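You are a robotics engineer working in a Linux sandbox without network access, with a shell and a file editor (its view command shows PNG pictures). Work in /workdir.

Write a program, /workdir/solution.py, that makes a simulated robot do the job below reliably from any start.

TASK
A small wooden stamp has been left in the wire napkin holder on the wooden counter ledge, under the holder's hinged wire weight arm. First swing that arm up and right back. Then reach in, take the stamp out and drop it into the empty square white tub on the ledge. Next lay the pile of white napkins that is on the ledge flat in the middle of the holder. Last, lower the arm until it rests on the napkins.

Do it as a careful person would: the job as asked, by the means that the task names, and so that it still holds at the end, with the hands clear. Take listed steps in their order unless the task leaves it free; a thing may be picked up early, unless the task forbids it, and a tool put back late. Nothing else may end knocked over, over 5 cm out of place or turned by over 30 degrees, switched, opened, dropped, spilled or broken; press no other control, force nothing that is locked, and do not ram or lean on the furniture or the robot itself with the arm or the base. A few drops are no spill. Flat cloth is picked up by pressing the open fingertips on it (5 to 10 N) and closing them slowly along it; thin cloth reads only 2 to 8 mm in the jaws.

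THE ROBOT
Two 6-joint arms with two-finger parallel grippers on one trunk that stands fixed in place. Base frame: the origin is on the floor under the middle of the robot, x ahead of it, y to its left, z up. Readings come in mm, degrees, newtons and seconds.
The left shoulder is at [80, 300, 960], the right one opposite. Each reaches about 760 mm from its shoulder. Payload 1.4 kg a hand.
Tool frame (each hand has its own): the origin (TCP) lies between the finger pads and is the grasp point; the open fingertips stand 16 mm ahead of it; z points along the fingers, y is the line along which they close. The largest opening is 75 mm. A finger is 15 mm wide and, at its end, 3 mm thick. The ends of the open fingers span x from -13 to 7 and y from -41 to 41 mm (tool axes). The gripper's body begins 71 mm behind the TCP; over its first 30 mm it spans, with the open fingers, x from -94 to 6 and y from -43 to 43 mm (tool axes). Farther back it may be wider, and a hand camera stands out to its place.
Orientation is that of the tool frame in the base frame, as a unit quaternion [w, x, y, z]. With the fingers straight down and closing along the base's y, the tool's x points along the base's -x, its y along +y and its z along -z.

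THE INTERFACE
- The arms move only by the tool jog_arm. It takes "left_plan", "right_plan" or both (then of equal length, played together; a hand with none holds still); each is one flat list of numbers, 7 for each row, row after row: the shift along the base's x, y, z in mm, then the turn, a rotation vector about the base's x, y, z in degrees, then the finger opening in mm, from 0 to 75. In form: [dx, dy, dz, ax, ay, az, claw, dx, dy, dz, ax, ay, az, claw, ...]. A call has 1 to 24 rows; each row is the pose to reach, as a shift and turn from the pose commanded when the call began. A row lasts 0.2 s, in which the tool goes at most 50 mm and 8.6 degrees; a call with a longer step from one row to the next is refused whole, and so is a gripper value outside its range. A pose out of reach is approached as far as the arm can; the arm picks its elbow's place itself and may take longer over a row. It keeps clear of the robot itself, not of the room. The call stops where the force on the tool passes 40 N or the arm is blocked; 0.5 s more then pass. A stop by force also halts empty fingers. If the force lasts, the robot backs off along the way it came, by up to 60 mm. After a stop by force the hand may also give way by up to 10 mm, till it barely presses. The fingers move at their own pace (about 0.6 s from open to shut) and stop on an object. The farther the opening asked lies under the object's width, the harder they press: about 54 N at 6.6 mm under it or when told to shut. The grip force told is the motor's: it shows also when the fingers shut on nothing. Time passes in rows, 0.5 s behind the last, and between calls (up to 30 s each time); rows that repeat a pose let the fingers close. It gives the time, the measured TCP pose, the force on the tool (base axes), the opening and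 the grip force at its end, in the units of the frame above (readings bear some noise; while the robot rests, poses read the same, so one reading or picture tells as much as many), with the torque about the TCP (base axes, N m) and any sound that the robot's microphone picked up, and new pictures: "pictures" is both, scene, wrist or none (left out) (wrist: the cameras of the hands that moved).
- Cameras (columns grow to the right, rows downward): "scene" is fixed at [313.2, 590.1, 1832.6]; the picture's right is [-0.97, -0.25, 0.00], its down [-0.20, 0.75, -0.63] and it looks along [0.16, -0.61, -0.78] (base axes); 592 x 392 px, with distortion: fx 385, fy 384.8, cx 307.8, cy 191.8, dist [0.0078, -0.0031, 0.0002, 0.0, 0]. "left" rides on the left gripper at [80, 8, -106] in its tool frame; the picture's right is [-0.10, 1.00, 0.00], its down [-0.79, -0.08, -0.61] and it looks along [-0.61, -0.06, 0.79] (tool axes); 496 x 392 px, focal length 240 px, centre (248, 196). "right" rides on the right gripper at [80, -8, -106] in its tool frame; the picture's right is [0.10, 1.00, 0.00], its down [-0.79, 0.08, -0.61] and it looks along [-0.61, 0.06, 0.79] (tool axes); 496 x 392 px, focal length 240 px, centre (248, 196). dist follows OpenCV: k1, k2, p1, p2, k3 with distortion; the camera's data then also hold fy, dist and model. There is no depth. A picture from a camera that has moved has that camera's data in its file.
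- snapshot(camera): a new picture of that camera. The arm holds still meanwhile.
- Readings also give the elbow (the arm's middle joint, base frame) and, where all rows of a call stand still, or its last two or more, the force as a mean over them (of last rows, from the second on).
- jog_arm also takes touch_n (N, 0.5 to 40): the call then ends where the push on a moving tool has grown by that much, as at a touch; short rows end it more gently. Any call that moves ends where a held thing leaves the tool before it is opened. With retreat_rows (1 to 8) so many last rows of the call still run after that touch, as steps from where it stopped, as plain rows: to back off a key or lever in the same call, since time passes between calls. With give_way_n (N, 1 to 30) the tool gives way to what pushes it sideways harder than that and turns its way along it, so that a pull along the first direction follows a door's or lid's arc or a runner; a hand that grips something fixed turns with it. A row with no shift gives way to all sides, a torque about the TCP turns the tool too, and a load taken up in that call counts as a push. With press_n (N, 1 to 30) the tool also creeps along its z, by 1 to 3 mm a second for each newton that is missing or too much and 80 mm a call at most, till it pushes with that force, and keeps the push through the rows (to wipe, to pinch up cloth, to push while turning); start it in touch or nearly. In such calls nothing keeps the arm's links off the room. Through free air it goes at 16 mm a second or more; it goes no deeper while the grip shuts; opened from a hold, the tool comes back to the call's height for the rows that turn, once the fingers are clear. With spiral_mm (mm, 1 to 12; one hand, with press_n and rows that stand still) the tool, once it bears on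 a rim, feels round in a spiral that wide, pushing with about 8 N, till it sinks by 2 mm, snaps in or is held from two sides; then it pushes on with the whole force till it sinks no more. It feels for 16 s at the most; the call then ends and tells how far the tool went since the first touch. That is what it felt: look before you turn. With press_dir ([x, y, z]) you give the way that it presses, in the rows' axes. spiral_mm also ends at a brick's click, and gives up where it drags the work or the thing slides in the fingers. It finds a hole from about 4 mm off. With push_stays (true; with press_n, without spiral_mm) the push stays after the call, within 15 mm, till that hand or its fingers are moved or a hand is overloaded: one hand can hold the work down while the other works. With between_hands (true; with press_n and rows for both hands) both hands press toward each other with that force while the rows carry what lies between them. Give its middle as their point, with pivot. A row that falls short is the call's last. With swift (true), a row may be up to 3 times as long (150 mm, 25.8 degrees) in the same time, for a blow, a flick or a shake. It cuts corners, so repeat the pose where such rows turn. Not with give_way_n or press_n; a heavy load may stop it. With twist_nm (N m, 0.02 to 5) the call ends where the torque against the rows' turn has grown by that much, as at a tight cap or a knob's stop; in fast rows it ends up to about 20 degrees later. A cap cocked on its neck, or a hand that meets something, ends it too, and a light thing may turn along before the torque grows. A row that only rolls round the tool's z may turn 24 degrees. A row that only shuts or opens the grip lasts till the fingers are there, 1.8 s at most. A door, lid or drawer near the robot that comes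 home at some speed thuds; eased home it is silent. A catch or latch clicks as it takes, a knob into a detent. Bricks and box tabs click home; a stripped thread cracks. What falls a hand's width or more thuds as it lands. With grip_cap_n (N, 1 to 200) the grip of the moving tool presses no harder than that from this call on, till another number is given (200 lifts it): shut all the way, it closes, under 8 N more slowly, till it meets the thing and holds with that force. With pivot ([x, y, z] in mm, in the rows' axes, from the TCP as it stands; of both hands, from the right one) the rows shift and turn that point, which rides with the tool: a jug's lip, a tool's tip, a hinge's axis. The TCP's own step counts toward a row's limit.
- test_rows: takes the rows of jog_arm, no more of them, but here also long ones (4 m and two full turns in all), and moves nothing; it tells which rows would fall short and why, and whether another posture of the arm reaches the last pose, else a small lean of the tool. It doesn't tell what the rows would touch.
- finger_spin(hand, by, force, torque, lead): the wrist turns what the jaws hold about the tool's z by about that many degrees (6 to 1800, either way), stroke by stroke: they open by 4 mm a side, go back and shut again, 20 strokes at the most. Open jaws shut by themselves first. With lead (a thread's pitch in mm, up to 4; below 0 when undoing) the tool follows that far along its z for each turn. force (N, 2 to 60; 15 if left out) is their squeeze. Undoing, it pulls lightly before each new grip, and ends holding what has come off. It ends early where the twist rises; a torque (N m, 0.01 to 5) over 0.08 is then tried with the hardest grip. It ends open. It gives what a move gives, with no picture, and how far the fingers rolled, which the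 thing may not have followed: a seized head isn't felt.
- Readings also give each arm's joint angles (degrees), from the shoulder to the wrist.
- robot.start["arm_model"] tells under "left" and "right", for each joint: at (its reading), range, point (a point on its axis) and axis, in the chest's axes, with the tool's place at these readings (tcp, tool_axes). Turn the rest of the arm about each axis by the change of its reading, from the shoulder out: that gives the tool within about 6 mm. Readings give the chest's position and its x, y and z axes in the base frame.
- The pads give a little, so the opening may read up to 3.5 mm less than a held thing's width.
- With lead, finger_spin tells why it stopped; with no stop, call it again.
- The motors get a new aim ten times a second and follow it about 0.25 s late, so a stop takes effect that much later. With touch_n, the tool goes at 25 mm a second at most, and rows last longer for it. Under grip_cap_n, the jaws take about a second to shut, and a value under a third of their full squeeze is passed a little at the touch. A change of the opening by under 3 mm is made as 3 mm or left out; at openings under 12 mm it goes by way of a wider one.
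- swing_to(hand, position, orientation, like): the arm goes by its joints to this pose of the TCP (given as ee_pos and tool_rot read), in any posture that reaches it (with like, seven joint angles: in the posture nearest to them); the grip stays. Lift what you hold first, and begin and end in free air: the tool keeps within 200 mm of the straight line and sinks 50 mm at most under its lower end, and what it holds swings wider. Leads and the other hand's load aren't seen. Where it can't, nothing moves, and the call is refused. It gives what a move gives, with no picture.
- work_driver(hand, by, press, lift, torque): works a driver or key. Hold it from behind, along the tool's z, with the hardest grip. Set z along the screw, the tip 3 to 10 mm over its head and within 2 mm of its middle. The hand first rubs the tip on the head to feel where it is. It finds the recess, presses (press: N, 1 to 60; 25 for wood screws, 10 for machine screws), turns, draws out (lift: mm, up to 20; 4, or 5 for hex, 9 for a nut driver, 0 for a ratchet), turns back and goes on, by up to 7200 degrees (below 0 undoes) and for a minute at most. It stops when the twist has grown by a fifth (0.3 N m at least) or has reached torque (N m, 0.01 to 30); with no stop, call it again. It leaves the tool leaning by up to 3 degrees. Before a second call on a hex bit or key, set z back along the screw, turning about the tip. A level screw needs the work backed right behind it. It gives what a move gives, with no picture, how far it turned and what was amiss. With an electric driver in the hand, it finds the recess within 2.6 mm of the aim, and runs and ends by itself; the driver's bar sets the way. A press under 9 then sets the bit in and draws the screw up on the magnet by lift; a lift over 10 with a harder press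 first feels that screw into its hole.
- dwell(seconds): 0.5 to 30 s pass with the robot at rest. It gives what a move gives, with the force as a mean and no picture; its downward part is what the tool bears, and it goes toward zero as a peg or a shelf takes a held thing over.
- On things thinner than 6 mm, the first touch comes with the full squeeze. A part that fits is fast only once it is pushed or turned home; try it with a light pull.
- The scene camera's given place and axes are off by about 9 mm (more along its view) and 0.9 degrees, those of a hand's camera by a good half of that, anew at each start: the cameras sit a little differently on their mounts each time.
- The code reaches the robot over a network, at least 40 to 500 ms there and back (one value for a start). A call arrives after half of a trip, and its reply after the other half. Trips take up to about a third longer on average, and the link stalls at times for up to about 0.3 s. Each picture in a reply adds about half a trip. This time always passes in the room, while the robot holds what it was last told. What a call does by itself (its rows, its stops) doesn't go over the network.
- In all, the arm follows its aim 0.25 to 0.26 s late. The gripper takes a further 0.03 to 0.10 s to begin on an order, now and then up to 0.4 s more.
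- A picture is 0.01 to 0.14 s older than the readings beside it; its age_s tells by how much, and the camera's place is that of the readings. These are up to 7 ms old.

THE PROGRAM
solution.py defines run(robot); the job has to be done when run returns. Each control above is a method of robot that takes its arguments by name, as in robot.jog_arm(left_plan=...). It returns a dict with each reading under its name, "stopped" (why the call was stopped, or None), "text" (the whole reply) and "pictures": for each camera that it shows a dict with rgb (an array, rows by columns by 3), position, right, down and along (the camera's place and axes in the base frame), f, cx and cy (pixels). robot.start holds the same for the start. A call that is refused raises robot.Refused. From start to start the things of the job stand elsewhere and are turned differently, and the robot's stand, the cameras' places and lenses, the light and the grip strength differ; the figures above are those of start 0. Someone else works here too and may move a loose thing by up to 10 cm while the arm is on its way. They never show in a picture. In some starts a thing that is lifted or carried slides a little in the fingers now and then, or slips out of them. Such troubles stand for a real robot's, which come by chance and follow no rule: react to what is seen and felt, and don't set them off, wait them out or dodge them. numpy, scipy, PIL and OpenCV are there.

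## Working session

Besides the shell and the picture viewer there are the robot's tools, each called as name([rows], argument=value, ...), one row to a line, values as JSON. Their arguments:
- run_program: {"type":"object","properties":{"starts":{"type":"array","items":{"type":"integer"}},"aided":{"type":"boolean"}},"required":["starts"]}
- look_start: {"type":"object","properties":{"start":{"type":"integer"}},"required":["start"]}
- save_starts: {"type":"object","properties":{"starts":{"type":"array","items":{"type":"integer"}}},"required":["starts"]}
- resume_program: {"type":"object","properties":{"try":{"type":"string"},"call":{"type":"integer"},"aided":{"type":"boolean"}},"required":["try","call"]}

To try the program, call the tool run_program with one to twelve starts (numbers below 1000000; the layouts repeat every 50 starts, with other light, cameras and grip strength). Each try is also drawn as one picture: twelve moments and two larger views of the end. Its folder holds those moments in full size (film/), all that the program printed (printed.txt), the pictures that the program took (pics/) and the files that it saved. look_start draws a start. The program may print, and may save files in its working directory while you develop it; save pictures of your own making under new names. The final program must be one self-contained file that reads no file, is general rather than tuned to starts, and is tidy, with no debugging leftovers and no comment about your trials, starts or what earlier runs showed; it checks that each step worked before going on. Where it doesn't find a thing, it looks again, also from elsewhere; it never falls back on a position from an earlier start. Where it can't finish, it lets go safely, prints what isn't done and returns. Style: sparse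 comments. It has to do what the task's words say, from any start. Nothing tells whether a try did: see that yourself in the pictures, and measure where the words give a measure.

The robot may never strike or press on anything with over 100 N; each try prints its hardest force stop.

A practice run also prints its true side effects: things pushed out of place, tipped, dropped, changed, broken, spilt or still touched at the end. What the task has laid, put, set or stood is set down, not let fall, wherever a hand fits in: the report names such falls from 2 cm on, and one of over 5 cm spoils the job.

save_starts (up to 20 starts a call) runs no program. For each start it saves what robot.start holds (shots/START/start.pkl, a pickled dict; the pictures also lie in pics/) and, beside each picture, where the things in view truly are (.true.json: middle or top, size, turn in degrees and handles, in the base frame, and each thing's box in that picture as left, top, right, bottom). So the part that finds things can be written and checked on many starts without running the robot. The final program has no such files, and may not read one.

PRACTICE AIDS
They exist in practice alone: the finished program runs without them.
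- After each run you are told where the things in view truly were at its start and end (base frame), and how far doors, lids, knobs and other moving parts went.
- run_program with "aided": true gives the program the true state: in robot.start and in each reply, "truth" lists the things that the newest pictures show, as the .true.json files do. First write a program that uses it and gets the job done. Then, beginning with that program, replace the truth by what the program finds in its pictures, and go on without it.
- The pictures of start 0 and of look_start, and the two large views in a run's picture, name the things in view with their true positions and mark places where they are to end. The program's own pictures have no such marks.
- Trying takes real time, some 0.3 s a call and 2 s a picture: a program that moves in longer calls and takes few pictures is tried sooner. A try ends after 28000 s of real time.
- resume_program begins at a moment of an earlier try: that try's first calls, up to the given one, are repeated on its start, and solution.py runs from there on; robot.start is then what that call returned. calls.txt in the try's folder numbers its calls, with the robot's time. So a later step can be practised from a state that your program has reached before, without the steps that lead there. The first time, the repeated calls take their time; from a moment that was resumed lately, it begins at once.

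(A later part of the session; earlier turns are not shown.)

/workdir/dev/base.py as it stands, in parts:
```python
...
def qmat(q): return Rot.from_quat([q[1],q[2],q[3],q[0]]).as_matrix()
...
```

View /workdir/pics/a.png

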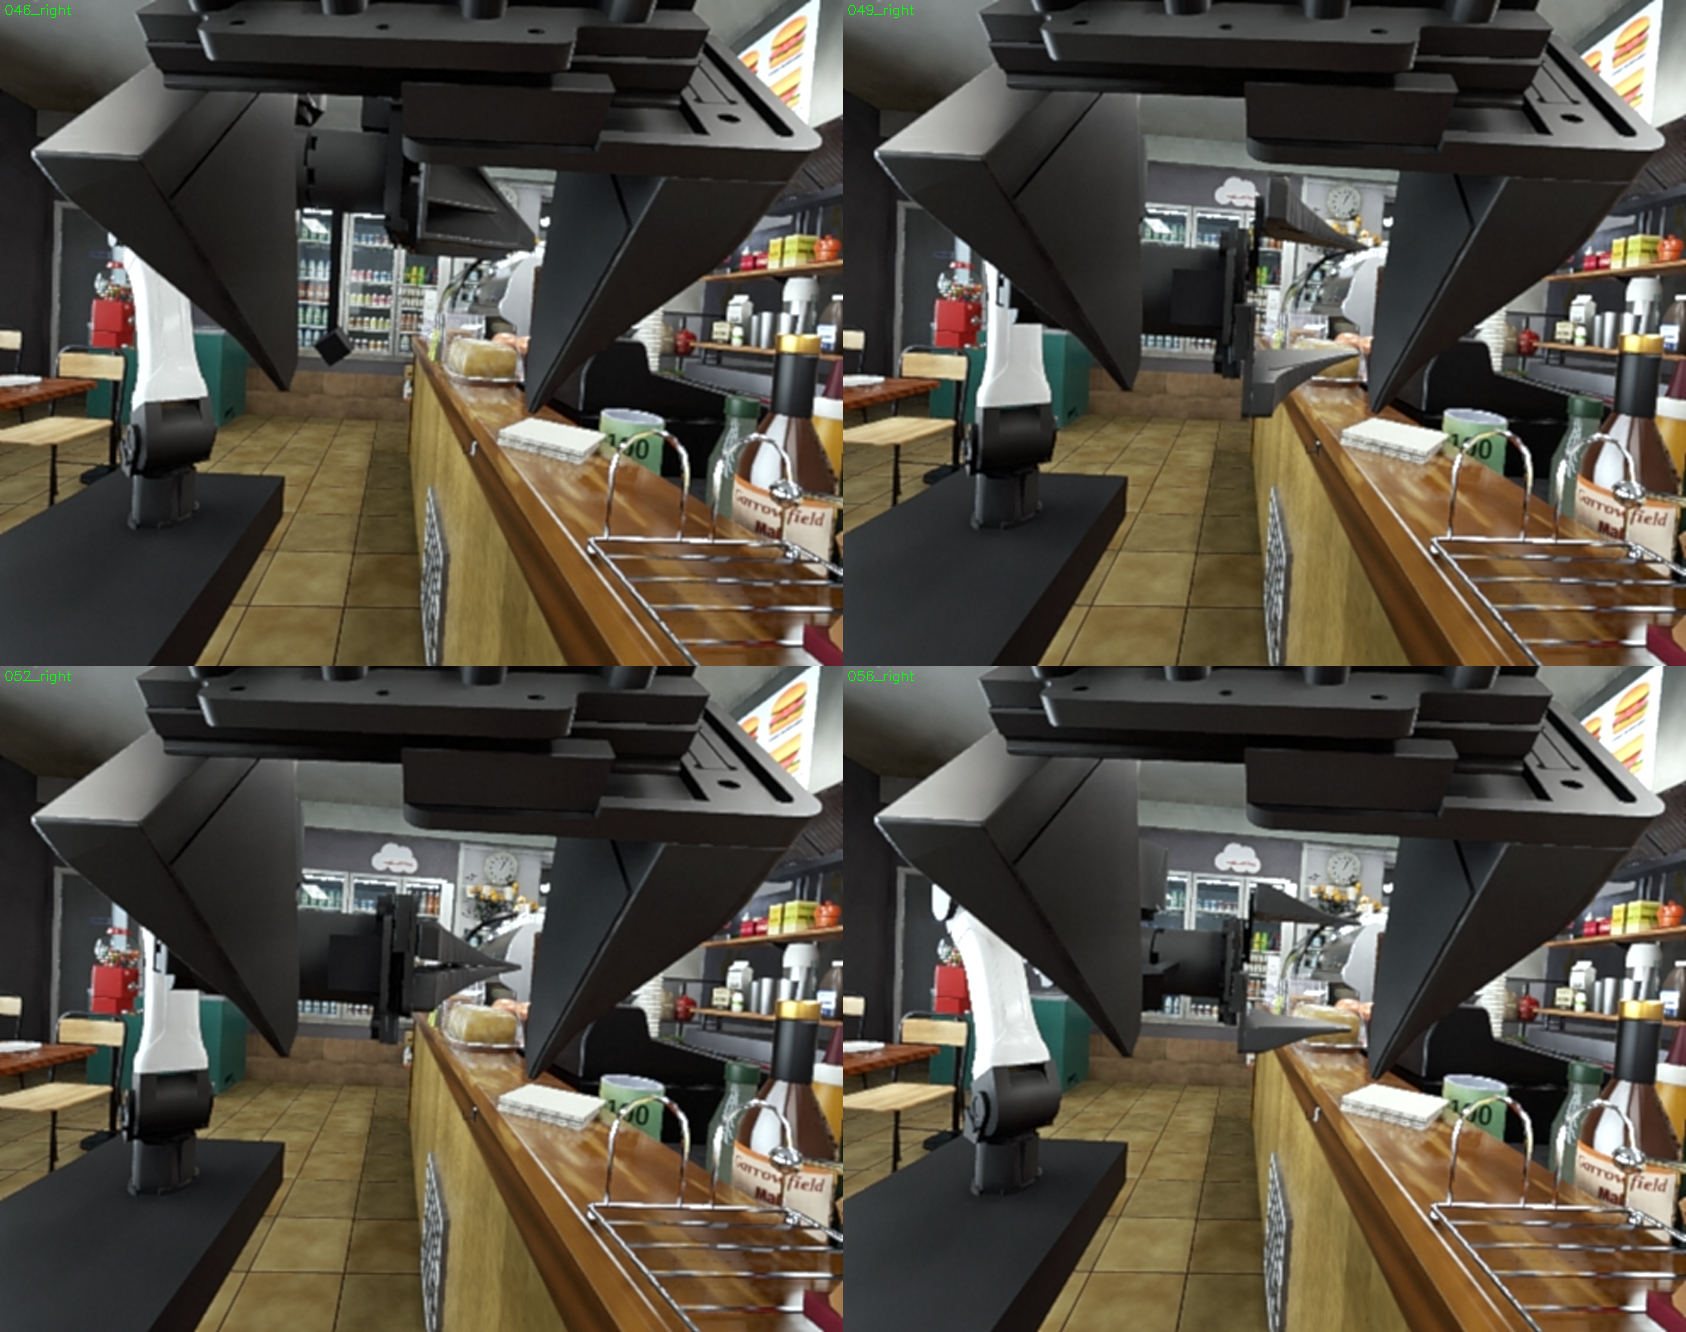

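```bash
cd /workdir; cat > dev/ba0.py <<'E'
import numpy as np, json, cv2
from scipy.optimize import least_squares
from scipy.spatial.transform import Rotation as Rot
P='runs/005_start0/pics/'
D={'010_left':((110,50,410,250),dict(fFL=(52,538),fFR=(845,341),fBL=(162,372),cFL=(35,507),cFR=(860,318),cBL=(158,356),ball=(437,95),top=(447,128),hL=(330,315))),
'026_right':((90,50,390,250),dict(fFL=(168,472),fBL=(384,307),fBR=(823,412),cFL=(162,457),cBL=(382,297),cBR=(830,400),ball=(515,246),top=(573,244),hL=(520,325),hR=(650,360))),
'016_left':((90,0,390,200),dict(fFL=(452,592),fFR=(771,322),fBL=(148,433),cFL=(445,570),cFR=(778,304),cBL=(142,415),ball=(541,146),top=(480,170))),
'030_right':((110,0,410,200),dict(fFL=(141,333),fBL=(367,207),fBR=(841,268),cFL=(136,303),cBL=(364,194),cBR=(850,250),ball=(574,22),top=(617,54)))}
H=np.array([537,-18,956.]); Rh=Rot.from_euler('z',0.7,degrees=True).as_matrix()
cams={}
for k in D:
    c=json.load(open(P+k+'.json')); cams[k]=(Rh.T@(np.array(c['position'])-H),Rh.T@np.array([c['right'],c['down'],c['along']]).T,c)
def model(m):
    a,b,z,fa,fb,fz,bx,bz,hy=m
    return dict(fFL=(-fa,fb,fz),fFR=(-fa,-fb,fz),fBL=(fa,fb,fz),fBR=(fa,-fb,fz),cFL=(-a,b,z),cFR=(-a,-b,z),cBL=(a,b,z),cBR=(a,-b,z),ball=(bx,0,bz),top=(-2.4,-10.2,82),hL=(a,hy,z),hR=(a,-hy,z))
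m0=np.array([75.3,100,12,72,97,5,-40,90,25.])
def res(x):
    M=model(x[:9]); r=[(x[0]-75.3)*3,(x[1]-100)*2,(x[2]-12)*2]
    for i,k in enumerate(D):
        p,R,c=cams[k]; d=x[9+6*i:15+6*i]; R=Rot.from_rotvec(d[3:],degrees=True).as_matrix()@R; p=p+d[:3]
        b=D[k][0]
        for n,(X,Y) in D[k][1].items():
            q=R.T@(np.array(M[n])-p); r+=[c['f']*q[0]/q[2]+c['cx']-(b[2]-(X+.5)/3),c['f']*q[1]/q[2]+c['cy']-(b[3]-(Y+.5)/3)]
    return np.array(r)
s=least_squares(res,np.r_[m0,np.zeros(24)])
np.set_printoptions(suppress=True,precision=1,linewidth=150)
print(s.x[:9]); print(s.x[9:].reshape(4,6)); print(s.fun.std())
E
python3 dev/ba0.py; python3 - <<'E'
import pickle,numpy as np,sys
sys.path.insert(0,'/workdir/dev')
from base import qmat
np.set_printoptions(suppress=True,precision=3,linewidth=200)
for s in range(8):
    d=pickle.load(open(f'/workdir/shots/{s}/start.pkl','rb'))
    for h in('left','right'):
        c=d['pictures'][h]; R=qmat(d[h+'_tool_rot'])
        print(s,h,(R.T@(c['position']-d[h+'_ee_pos'])).round(1),R.T@c['right'],R.T@c['along'],c['f'],c['cx'],c['cy'],c.get('dist'))
E
```

```text
[ 75.3 100.1  12.1  73.9  98.1   5.7 -40.1  89.9  30.3]
[[  3.5  10.9 -11.6   3.1   0.6  -2.8]
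 [  9.8  -2.4  -0.3   1.5  -0.4   0.1]
 [  2.1   4.8  -9.9   2.1  -0.9  -2.1]
 [ 10.2  -2.5   4.1   0.8  -0.2   0.2]]
0.6250252214455261
0 left [  77.6    7.7 -106.5] [-0.098  0.995 -0.   ] [-0.608 -0.06   0.791] 239.6 248.0 196.0 None
0 right [  79.8   -7.7 -107.3] [ 0.098  0.995 -0.002] [-0.609  0.061  0.791] 239.6 248.0 196.0 None
1 left [  77.9    7.5 -106.4] [-0.097  0.995 -0.   ] [-0.611 -0.059  0.789] 239.6 248.0 196.0 None
1 right [  79.7   -7.5 -107.3] [0.098 0.995 0.   ] [-0.61  0.06  0.79] 239.6 248.0 196.0 None
2 left [  77.6    7.3 -106.3] [-0.096  0.995 -0.002] [-0.609 -0.057  0.791] 239.6 248.0 196.0 None
2 right [  79.7   -7.5 -107.4] [ 0.097  0.995 -0.001] [-0.609  0.06   0.791] 239.6 248.0 196.0 None
3 left [  77.7    7.6 -106.1] [-0.098  0.995 -0.001] [-0.608 -0.06   0.791] 239.6 248.0 196.0 None
3 right [  79.5   -7.2 -107.5] [0.097 0.995 0.   ] [-0.61   0.059  0.791] 239.6 248.0 196.0 None
4 left [  77.8    7.9 -106.4] [-0.096  0.995  0.001] [-0.61  -0.059  0.79 ] 239.6 248.0 196.0 None
4 right [  79.4   -7.9 -107.3] [ 0.098  0.995 -0.001] [-0.61   0.061  0.79 ] 239.6 248.0 196.0 None
5 left [  77.6    7.3 -106.5] [-0.096  0.995 -0.001] [-0.61  -0.059  0.791] 239.6 248.0 196.0 None
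5 right [  79.5   -7.7 -107.3] [ 0.098  0.995 -0.001] [-0.609  0.061  0.791] 239.6 248.0 196.0 None
6 left [  78.     7.1 -106.4] [-0.097  0.995 -0.002] [-0.61  -0.058  0.79 ] 239.6 248.0 196.0 None
6 right [  79.7   -7.7 -107.5] [ 0.097  0.995 -0.002] [-0.611  0.061  0.789] 239.6 248.0 196.0 None
7 left [  78.5    7.6 -106. ] [-0.098  0.995 -0.002] [-0.609 -0.059  0.791] 239.6 248.0 196.0 None
7 right [  79.4   -7.2 -107.2] [0.099 0.995 0.001] [-0.608  0.059  0.792] 239.6 248.0 196.0 None
```

```bash
cd /workdir; cat > dev/t1.py <<'E'
import pickle,numpy as np,sys,cv2
from base import qmat
ims=[]
for s in range(12):
    d=pickle.load(open(f'/workdir/shots/{s}/start.pkl','rb'))
    h='left' if s%2 else 'right'
    c=d['pictures'][h]; R=qmat(d[h+'_tool_rot']); im=c['rgb'][:,:,::-1].copy()
    for p in [(x,y,z) for x in(-13,0,7) for y in(-37.5,37.5) for z in(16,0)]:
        q=np.array([c['right'],c['down'],c['along']])@(R@p+d[h+'_ee_pos']-c['position'])
        cv2.circle(im,(int(c['f']*q[0]/q[2]+248),int(c['f']*q[1]/q[2]+196)),1,(0,255,0),-1)
    ims.append(im[110:])
cv2.imwrite('pics/a.png',np.vstack([np.hstack(ims[i:i+4]) for i in range(0,12,4)]))
E
python3 dev/t1.py
```

```text
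(no output)
```

View /workdir/pics/a.png

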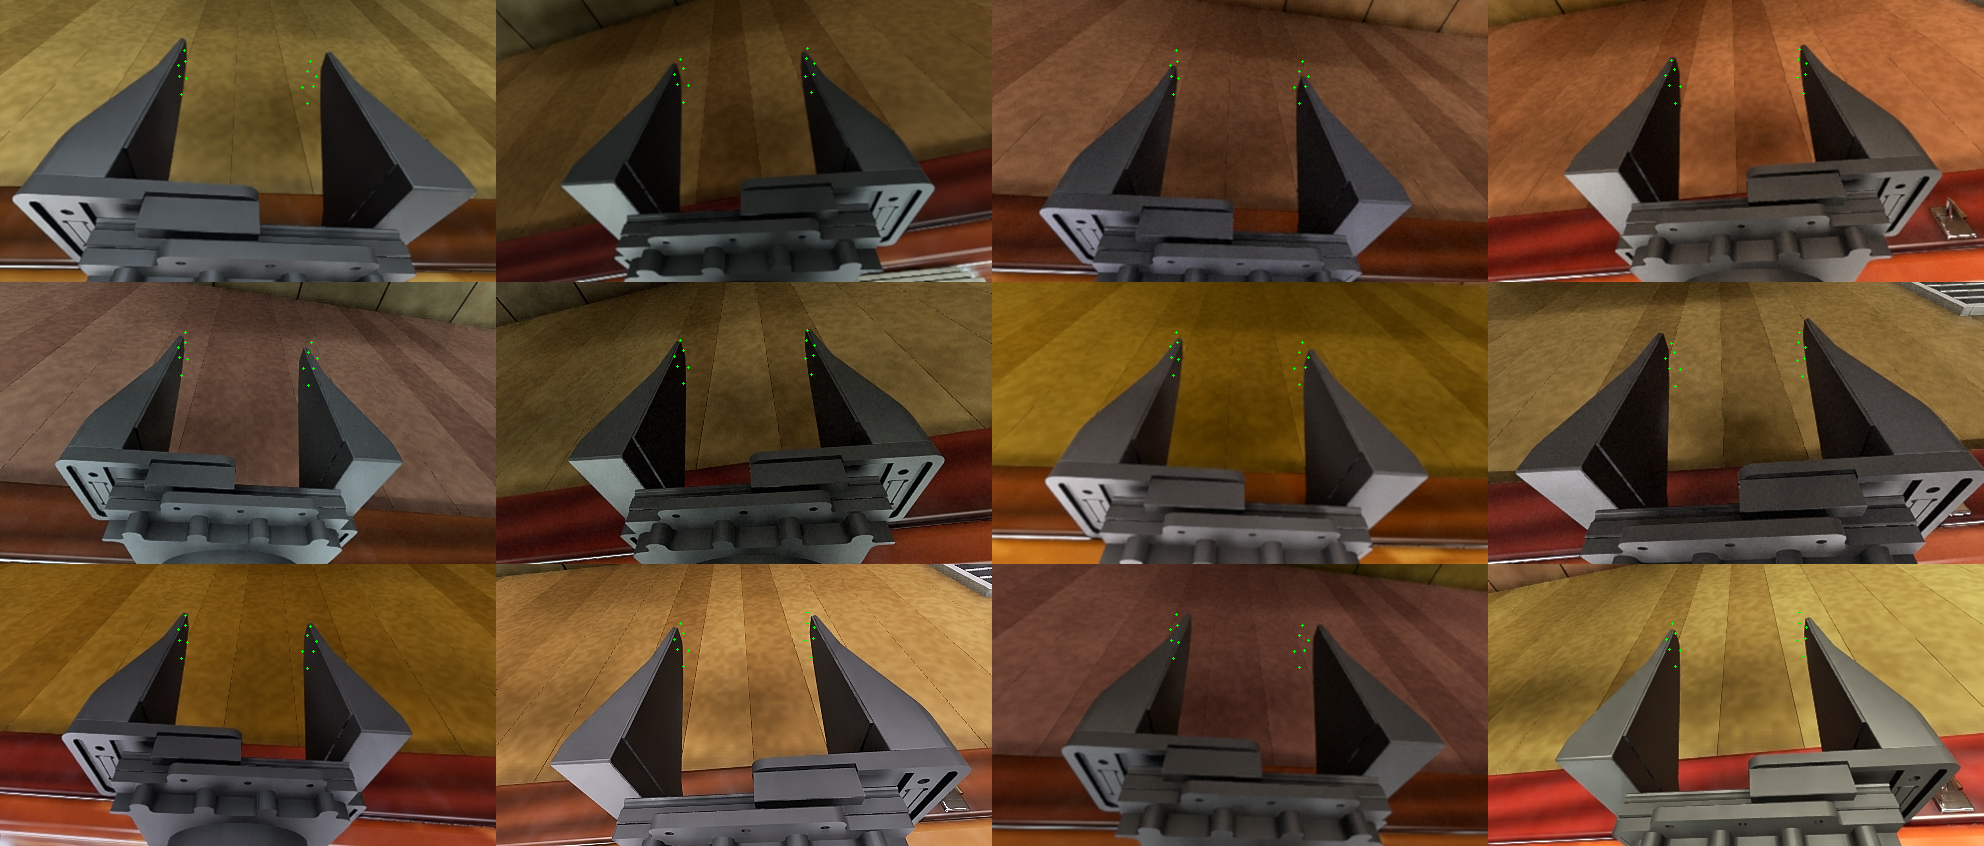

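```bash
cd /workdir; cat >> dev/ba0.py <<'E'
def plane(im,p,R,c,o,u,v,ur,vr,k=2.5):
    a,b=np.meshgrid(np.arange(ur[0],ur[1],1/k),np.arange(vr[1],vr[0],-1/k))
    X=np.array(o)+a[...,None]*np.array(u)+b[...,None]*np.array(v); q=(X-p)@R
    out=cv2.remap(im,(c['f']*q[...,0]/q[...,2]+c['cx']-.5).astype('f4'),(c['f']*q[...,1]/q[...,2]+c['cy']-.5).astype('f4'),cv2.INTER_CUBIC)
    for i in range(ur[0]//20*20,ur[1],20):
        for j in range(vr[0]//20*20,vr[1],20):
            cv2.circle(out,(int((i-ur[0])*k),int((vr[1]-j)*k)),2 if (i==0 or j==0) else 1,(0,255,0),-1)
    return out
rows=[]
for i,k in enumerate(D):
    p,R,c=cams[k]; d=s.x[9+6*i:15+6*i]; R=Rot.from_rotvec(d[3:],degrees=True).as_matrix()@R; p=p+d[:3]
    im=cv2.imread(P+k+'.png')
    rows.append(np.vstack([plane(im,p,R,c,(0,0,12),(1,0,0),(0,1,0),(-110,90),(-110,110)),plane(im,p,R,c,(0,100,0),(1,0,0),(0,0,1),(-110,90),(0,100)),plane(im,p,R,c,(75.3,0,0),(0,1,0),(0,0,1),(-110,90),(0,100))]))
cv2.imwrite('pics/a.png',np.hstack(rows[1:]))
E
python3 dev/ba0.py >/dev/null
```

```text
(no output)
```

View /workdir/pics/a.png

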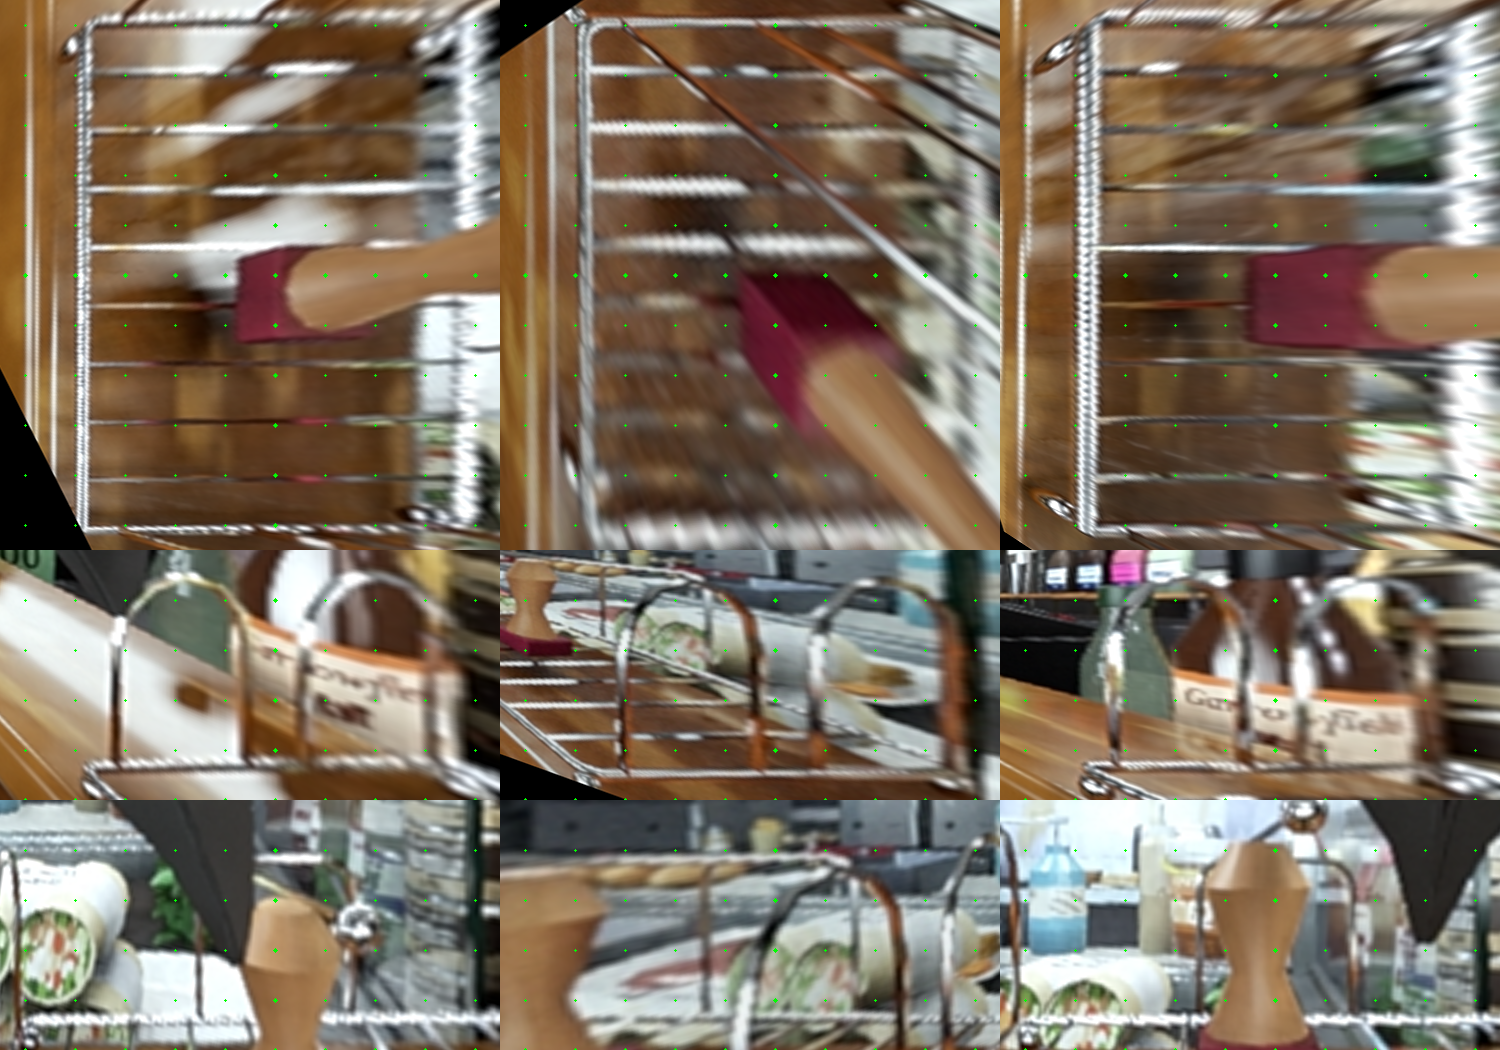

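```bash
cd /workdir; python3 -c "
import cv2,numpy as np
ims=[cv2.imread(f)[140:392,20:480] for f in('shots/9/pics/000_left.png','shots/8/pics/000_right.png','runs/005_start0/pics/010_left.png','runs/005_start0/pics/013_left.png')]
ims=[cv2.resize((255*(i/255.)**0.7).astype('u1'),None,fx=2,fy=2,interpolation=cv2.INTER_CUBIC) for i in ims]
cv2.imwrite('pics/a.png',np.vstack([np.hstack(ims[:2]),np.hstack(ims[2:])]))"
```

```text
(no output)
```

View /workdir/pics/a.png

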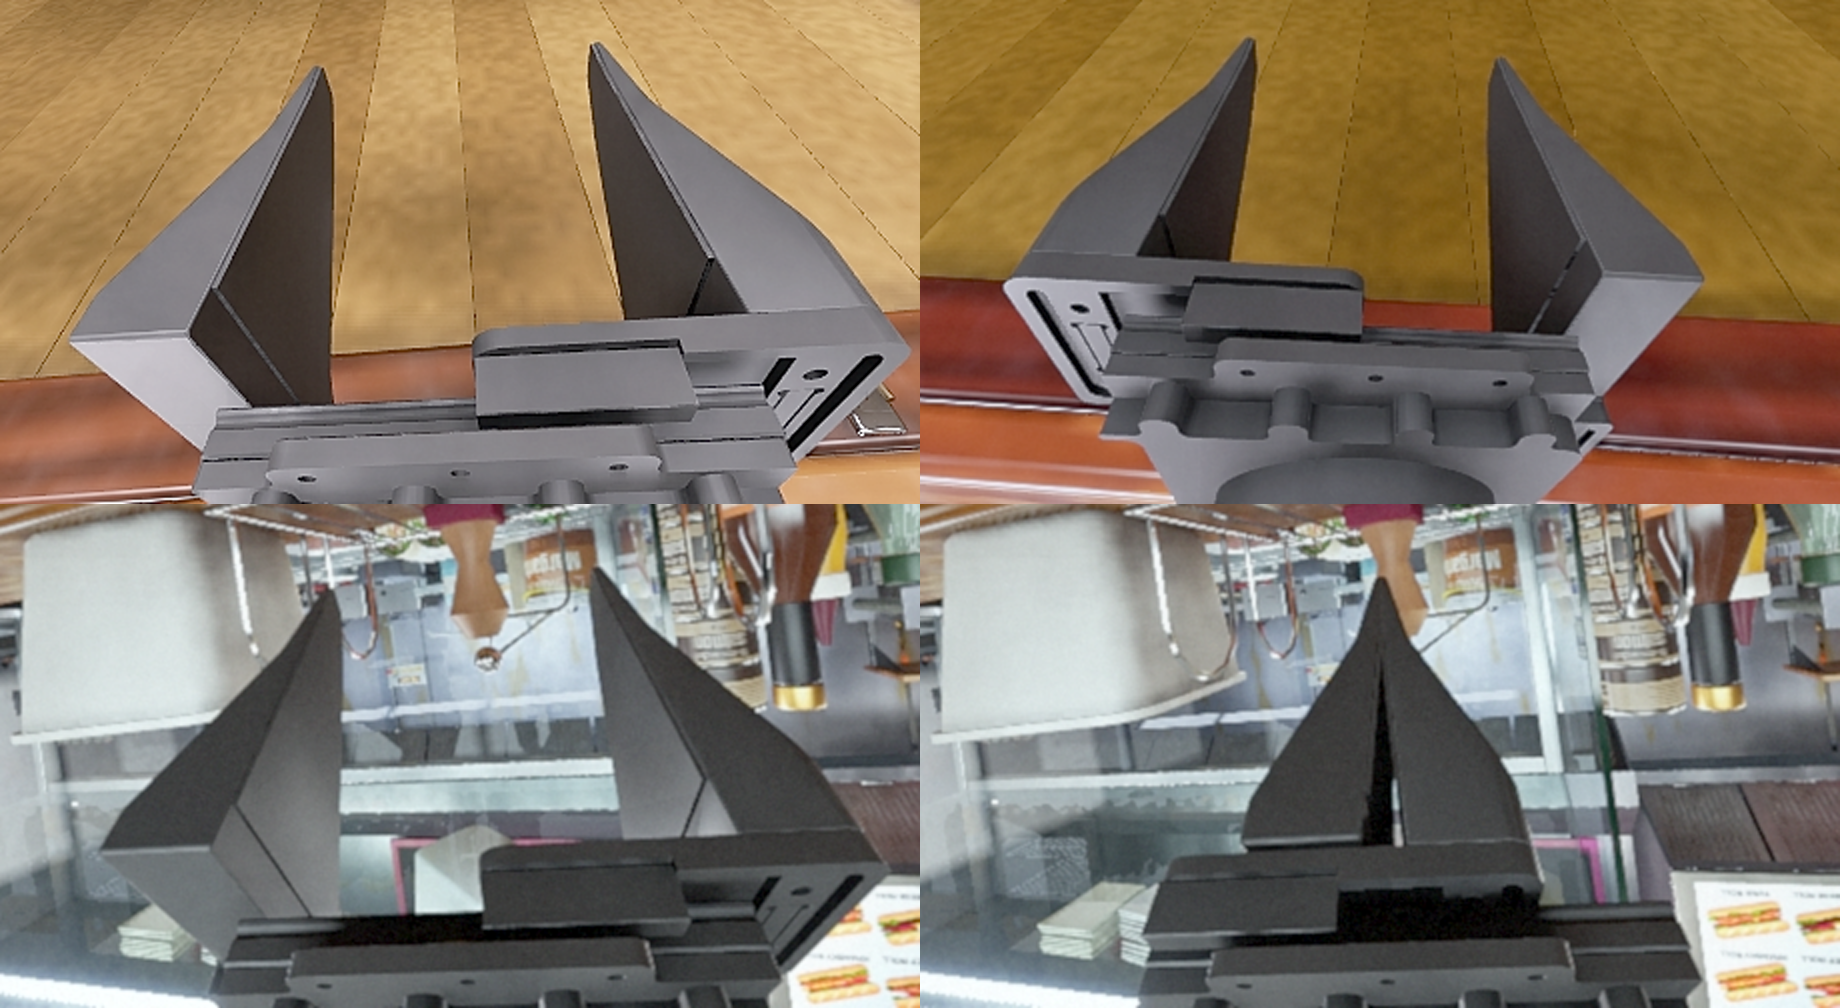

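```bash
cd /workdir; cat > dev/vis0.py <<'E'
import cv2
import numpy as np
from scipy.spatial.transform import Rotation as Rot

BLURS = (4.0, 2.2, 1.2, 0.7)

def turn(rotvec):
    return Rot.from_rotvec(rotvec, degrees=True).as_matrix()

def quat_axes(q):
    return Rot.from_quat([q[1], q[2], q[3], q[0]]).as_matrix()

def strokes(points, step, weight=1.0):
    """Samples of a polyline as rows of place, direction and weight."""
    points = np.asarray(points, float)
    rows = []
    for a, b in zip(points, points[1:]):
        length = np.linalg.norm(b - a)
        n = max(1, round(length / step))
        rows += [[*(a + (b - a) * (i + 0.5) / n), *((b - a) / length), weight] for i in range(n)]
    return np.array(rows)

def edge_fields(rgb, soft=6.0):
    """Edge direction (as a doubled angle) times a saturating strength."""
    image = cv2.GaussianBlur(rgb.astype(np.float32), (0, 0), 0.6)
    gx = cv2.Scharr(image, cv2.CV_32F, 1, 0) / 32
    gy = cv2.Scharr(image, cv2.CV_32F, 0, 1) / 32
    xx, yy, xy = (gx * gx).mean(2), (gy * gy).mean(2), (gx * gy).mean(2)
    size = np.sqrt(xx + yy) + 1e-3
    return np.dstack([yy - xx, -2 * xy]) / (size * (size + soft))[..., None]

def sample(image, u, v):
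    return cv2.remap(image, (u - 0.5).astype(np.float32), (v - 0.5).astype(np.float32), cv2.INTER_LINEAR)

def search(score, spread, tries=3000, keep=8, levels=(0, 0, 1, 1, 1, 1, 2, 2, 2, 2, 2, 2, 2, 2), seeds=None, brood=48):
    rng = np.random.default_rng(0)
    spread = np.asarray(spread, float)
    dims = len(spread)
    if seeds is None:
        seeds = rng.normal(size=(tries, dims)) * spread
    values = np.concatenate([score(part, levels[0]) for part in np.array_split(seeds, len(seeds) // 500 + 1)])
    means = seeds[np.argsort(-values)[:keep]]
    covs = np.tile(np.diag((0.35 * spread) ** 2), (len(means), 1, 1))
    for i, level in enumerate(levels):
        steps = np.einsum("kij,knj->kni", np.linalg.cholesky(covs), rng.normal(size=(len(means), brood, dims)))
        steps[:, 0] = 0
        values = score((means[:, None] + steps).reshape(-1, dims), level).reshape(len(means), -1)
        best = np.take_along_axis(steps, np.argsort(-values)[:, :brood // 8, None], 1)
        means = means + best.mean(1)
        covs = 0.4 * covs + 0.6 * np.einsum("kni,knj->kij", best, best) / best.shape[1]
        order = np.argsort(-values.max(1))[:max(3, int(len(means) * (0.75 if i > 1 else 1)))]
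        means, covs = means[order], covs[order]
    values = score(means, levels[-1])
    return means[values.argmax()], float(values.max())

class Pic:
    def __init__(self, pic, mask=None, soft=6.0):
        self.rgb = pic["rgb"]; self.f, self.cx, self.cy = pic["f"], pic["cx"], pic["cy"]
        field = edge_fields(self.rgb, soft)
        if mask is not None: field[mask] = 0
        self.fields = [cv2.GaussianBlur(field, (0, 0), b) for b in BLURS]
    def trace(self, model, axes, place):
        """model N x 7; axes K x 3 x 3 (columns: camera axes), place K x 3."""
        back = np.swapaxes(axes, 1, 2).astype(np.float32)
        m = model.astype(np.float32)
        p = back @ m[:, :3].T - back @ place[:, :, None].astype(np.float32)
        t = back @ m[:, 3:6].T
        depth = np.maximum(p[:, 2], 5)
        x, y = p[:, 0] / depth, p[:, 1] / depth
        return self.f * x + self.cx, self.f * y + self.cy, t[:, 0] - x * t[:, 2], t[:, 1] - y * t[:, 2]
    def edges(self, model, axes, place, level):
        u, v, du, dv = self.trace(model, axes, place)
        field = sample(self.fields[level], u, v)
        return (field[..., 0] * (du * du - dv * dv) + field[..., 1] * 2 * du * dv) / (du * du + dv * dv + 1e-3)
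E
cat > dev/fing.py <<'E'
from vis0 import *
import pickle,time
from scipy.optimize import minimize
np.set_printoptions(suppress=True,precision=1,linewidth=170)
D=[]
for s in range(50):
    d=pickle.load(open(f'shots/{s}/start.pkl','rb'))
    for h in('left','right'):
        c=d['pictures'][h]; R=quat_axes(d[h+'_tool_rot'])
        P=Pic(c); 
        D.append([P,R.T@np.array([c['right'],c['down'],c['along']]).T,R.T@(c['position']-d[h+'_ee_pos']),np.zeros(6)])
P,A,p,_=D[0]
def bp(u,v,z): return p+A@np.array([(u-248)/239.6*z,(v-196)/239.6*z,z])
print(bp(186,182,142),bp(163.5,209.5,122),bp(87.5,291.5,92),bp(71,312.5,82))
def pl(u,v,y): r=bp(u,v,1)-p; return p+r*(y-p[1])/r[1]
print(pl(190.5,198,-37.5),pl(188,335,-40))
V=np.array([[-45,40,-45],[-9,37.5,11],[4,37.5,14],[4,39.5,14],[3,45,-6],[-3,61,-48],[-3,61.5,-58.]])
NS=[14,3,0,6,12,3]
def model(V):
    rows=[]
    for sg in(1,-1):
        W=V*[1,sg,1]
        for a,b,n in zip(W,W[1:],NS):
            rows+=[[*(a+(b-a)*(i+.5)/n),*((b-a)/np.linalg.norm(b-a)),1] for i in range(n)]
    return np.array(rows)
def inner(u,v,y): return pl(u,v,y)*[1,-1,1]
V[0]=inner(188.8,290,-39.3); V[1]=inner(190.5,198,-37.5)
for i,a in((3,(184.5,182.5,142)),(4,(163.5,209.5,122)),(5,(87.5,291.5,92)),(6,(71,312.5,82))): V[i]=bp(*a)*[1,-1,1]
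V[2]=V[3]; V[2,1]=37.5
print(V)
sig=np.array([4,4,7,.5,.5,.5])
def sc(d,M,x,l): return d[0].edges(M,d[1]@turn(x[:,3:]),d[2]+x[:,:3]@d[1].T,l).mean(1)-0.002*((x/sig)**2).sum(1)
for it in range(4):
    M=model(V); t=time.time(); S=[]
    for d in D:
        d[3],v=search(lambda x,l:sc(d,M,x,l),sig,levels=(0,0,1,1,1,2,2,2,3,3,3,3,3,3,3,3)); S.append(v)
    X=np.array([d[3] for d in D]); print(time.time()-t,'mean',X.mean(0),'sd',X.std(0).round(2).tolist(),'score',np.sort(S)[[0,1,2,50,99]].round(2).tolist())
    off=np.mean([d[1]@d[3][:3] for d in D],0); 
    def f(v):
        W=V+v.reshape(-1,3); W[1:3,1]=37.5; M=model(W)
        return -np.mean([sc(d,M,d[3][None],3)[0] for d in D[::2]+D[1::4]])+1e-4*(v**2).sum()
    r=minimize(f,np.zeros(21),method='L-BFGS-B',options=dict(eps=0.1,maxiter=25)); V=V+r.x.reshape(-1,3); V[1:3,1]=37.5
    V-=off*[1,0,1]
    print(off,r.fun,V.round(1).tolist())
print('L',X[0::2].mean(0),'R',X[1::2].mean(0),'max',np.abs(X).max(0))
ims=[]
for i in np.argsort(S)[:6]:
    d=D[i]; u,v,_,_=d[0].trace(M,d[1]@turn(d[3][None,3:]),d[2]+d[3][None,:3]@d[1].T); im=d[0].rgb[:,:,::-1].copy()
    for a,b in zip(u[0],v[0]): cv2.circle(im,(int(a),int(b)),1,(0,255,0),-1)
    ims.append(im[120:])
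cv2.imwrite('pics/a.png',np.vstack([np.hstack(ims[:3]),np.hstack(ims[3:])]))
E
python3 dev/fing.py
```

```text
[  1.3 -36.7  11. ] [  2.2 -43.  -14.1] [ -1.2 -62.  -56. ] [  2.2 -60.6 -65.9]
[-11.7 -37.5  12.3] [-62.5 -40.  -47.7]
[[-47.2  39.3 -29.4]
 [-11.7  37.5  12.3]
 [  1.2  37.5  10.8]
 [  1.2  37.6  10.8]
 [  2.2  43.  -14.1]
 [ -1.2  62.  -56. ]
 [  2.2  60.6 -65.9]]
1.0296342372894287 mean [-0.5  6.8  0.4  0.  -0.   0. ] sd [3.01, 3.0, 5.87, 0.16, 0.3, 0.28] score [0.45, 0.45, 0.46, 0.56, 0.66]
[-5.7 -0.4 -3.8] -0.6400285249344893 [[-41.0, 38.7, -26.2], [-6.6, 37.5, 14.3], [3.8, 37.5, 14.6], [6.1, 40.0, 13.6], [4.8, 45.3, -10.3], [4.9, 61.2, -48.8], [9.6, 58.6, -61.3]]
1.0117249488830566 mean [-0.5 -0.  -0.   0.  -0.   0. ] sd [2.82, 2.99, 5.86, 0.21, 0.33, 0.27] score [0.53, 0.54, 0.55, 0.66, 0.75]
[-0.1 -0.4  0. ] -0.6558752037060076 [[-40.9, 38.7, -26.2], [-6.5, 37.5, 14.3], [3.9, 37.5, 14.6], [6.2, 40.0, 13.6], [4.8, 45.3, -10.3], [4.9, 61.2, -48.8], [9.7, 58.6, -61.3]]
1.0285675525665283 mean [-0.5 -0.1 -0.   0.  -0.   0. ] sd [2.84, 3.02, 5.86, 0.2, 0.32, 0.27] score [0.53, 0.54, 0.55, 0.66, 0.75]
[ 0.  -0.5  0. ] -0.6558907616297112 [[-40.9, 38.7, -26.2], [-6.5, 37.5, 14.3], [3.9, 37.5, 14.6], [6.2, 40.0, 13.6], [4.8, 45.3, -10.4], [4.9, 61.2, -48.8], [9.6, 58.6, -61.3]]
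1.0001935958862305 mean [-0.5 -0.  -0.   0.  -0.   0. ] sd [2.83, 3.02, 5.86, 0.2, 0.34, 0.27] score [0.53, 0.54, 0.55, 0.66, 0.75]
[-0.  -0.4  0. ] -0.6559190385586311 [[-40.9, 38.7, -26.2], [-6.5, 37.5, 14.3], [3.9, 37.5, 14.6], [6.2, 40.0, 13.6], [4.8, 45.3, -10.4], [4.9, 61.2, -48.8], [9.6, 58.6, -61.4]]
L [ 0.2 -0.4 -0.2  0.1 -0.3 -0. ] R [-1.2  0.3  0.1 -0.   0.2  0.1] max [10.1  6.3 14.6  0.6  0.7  0.6]
```

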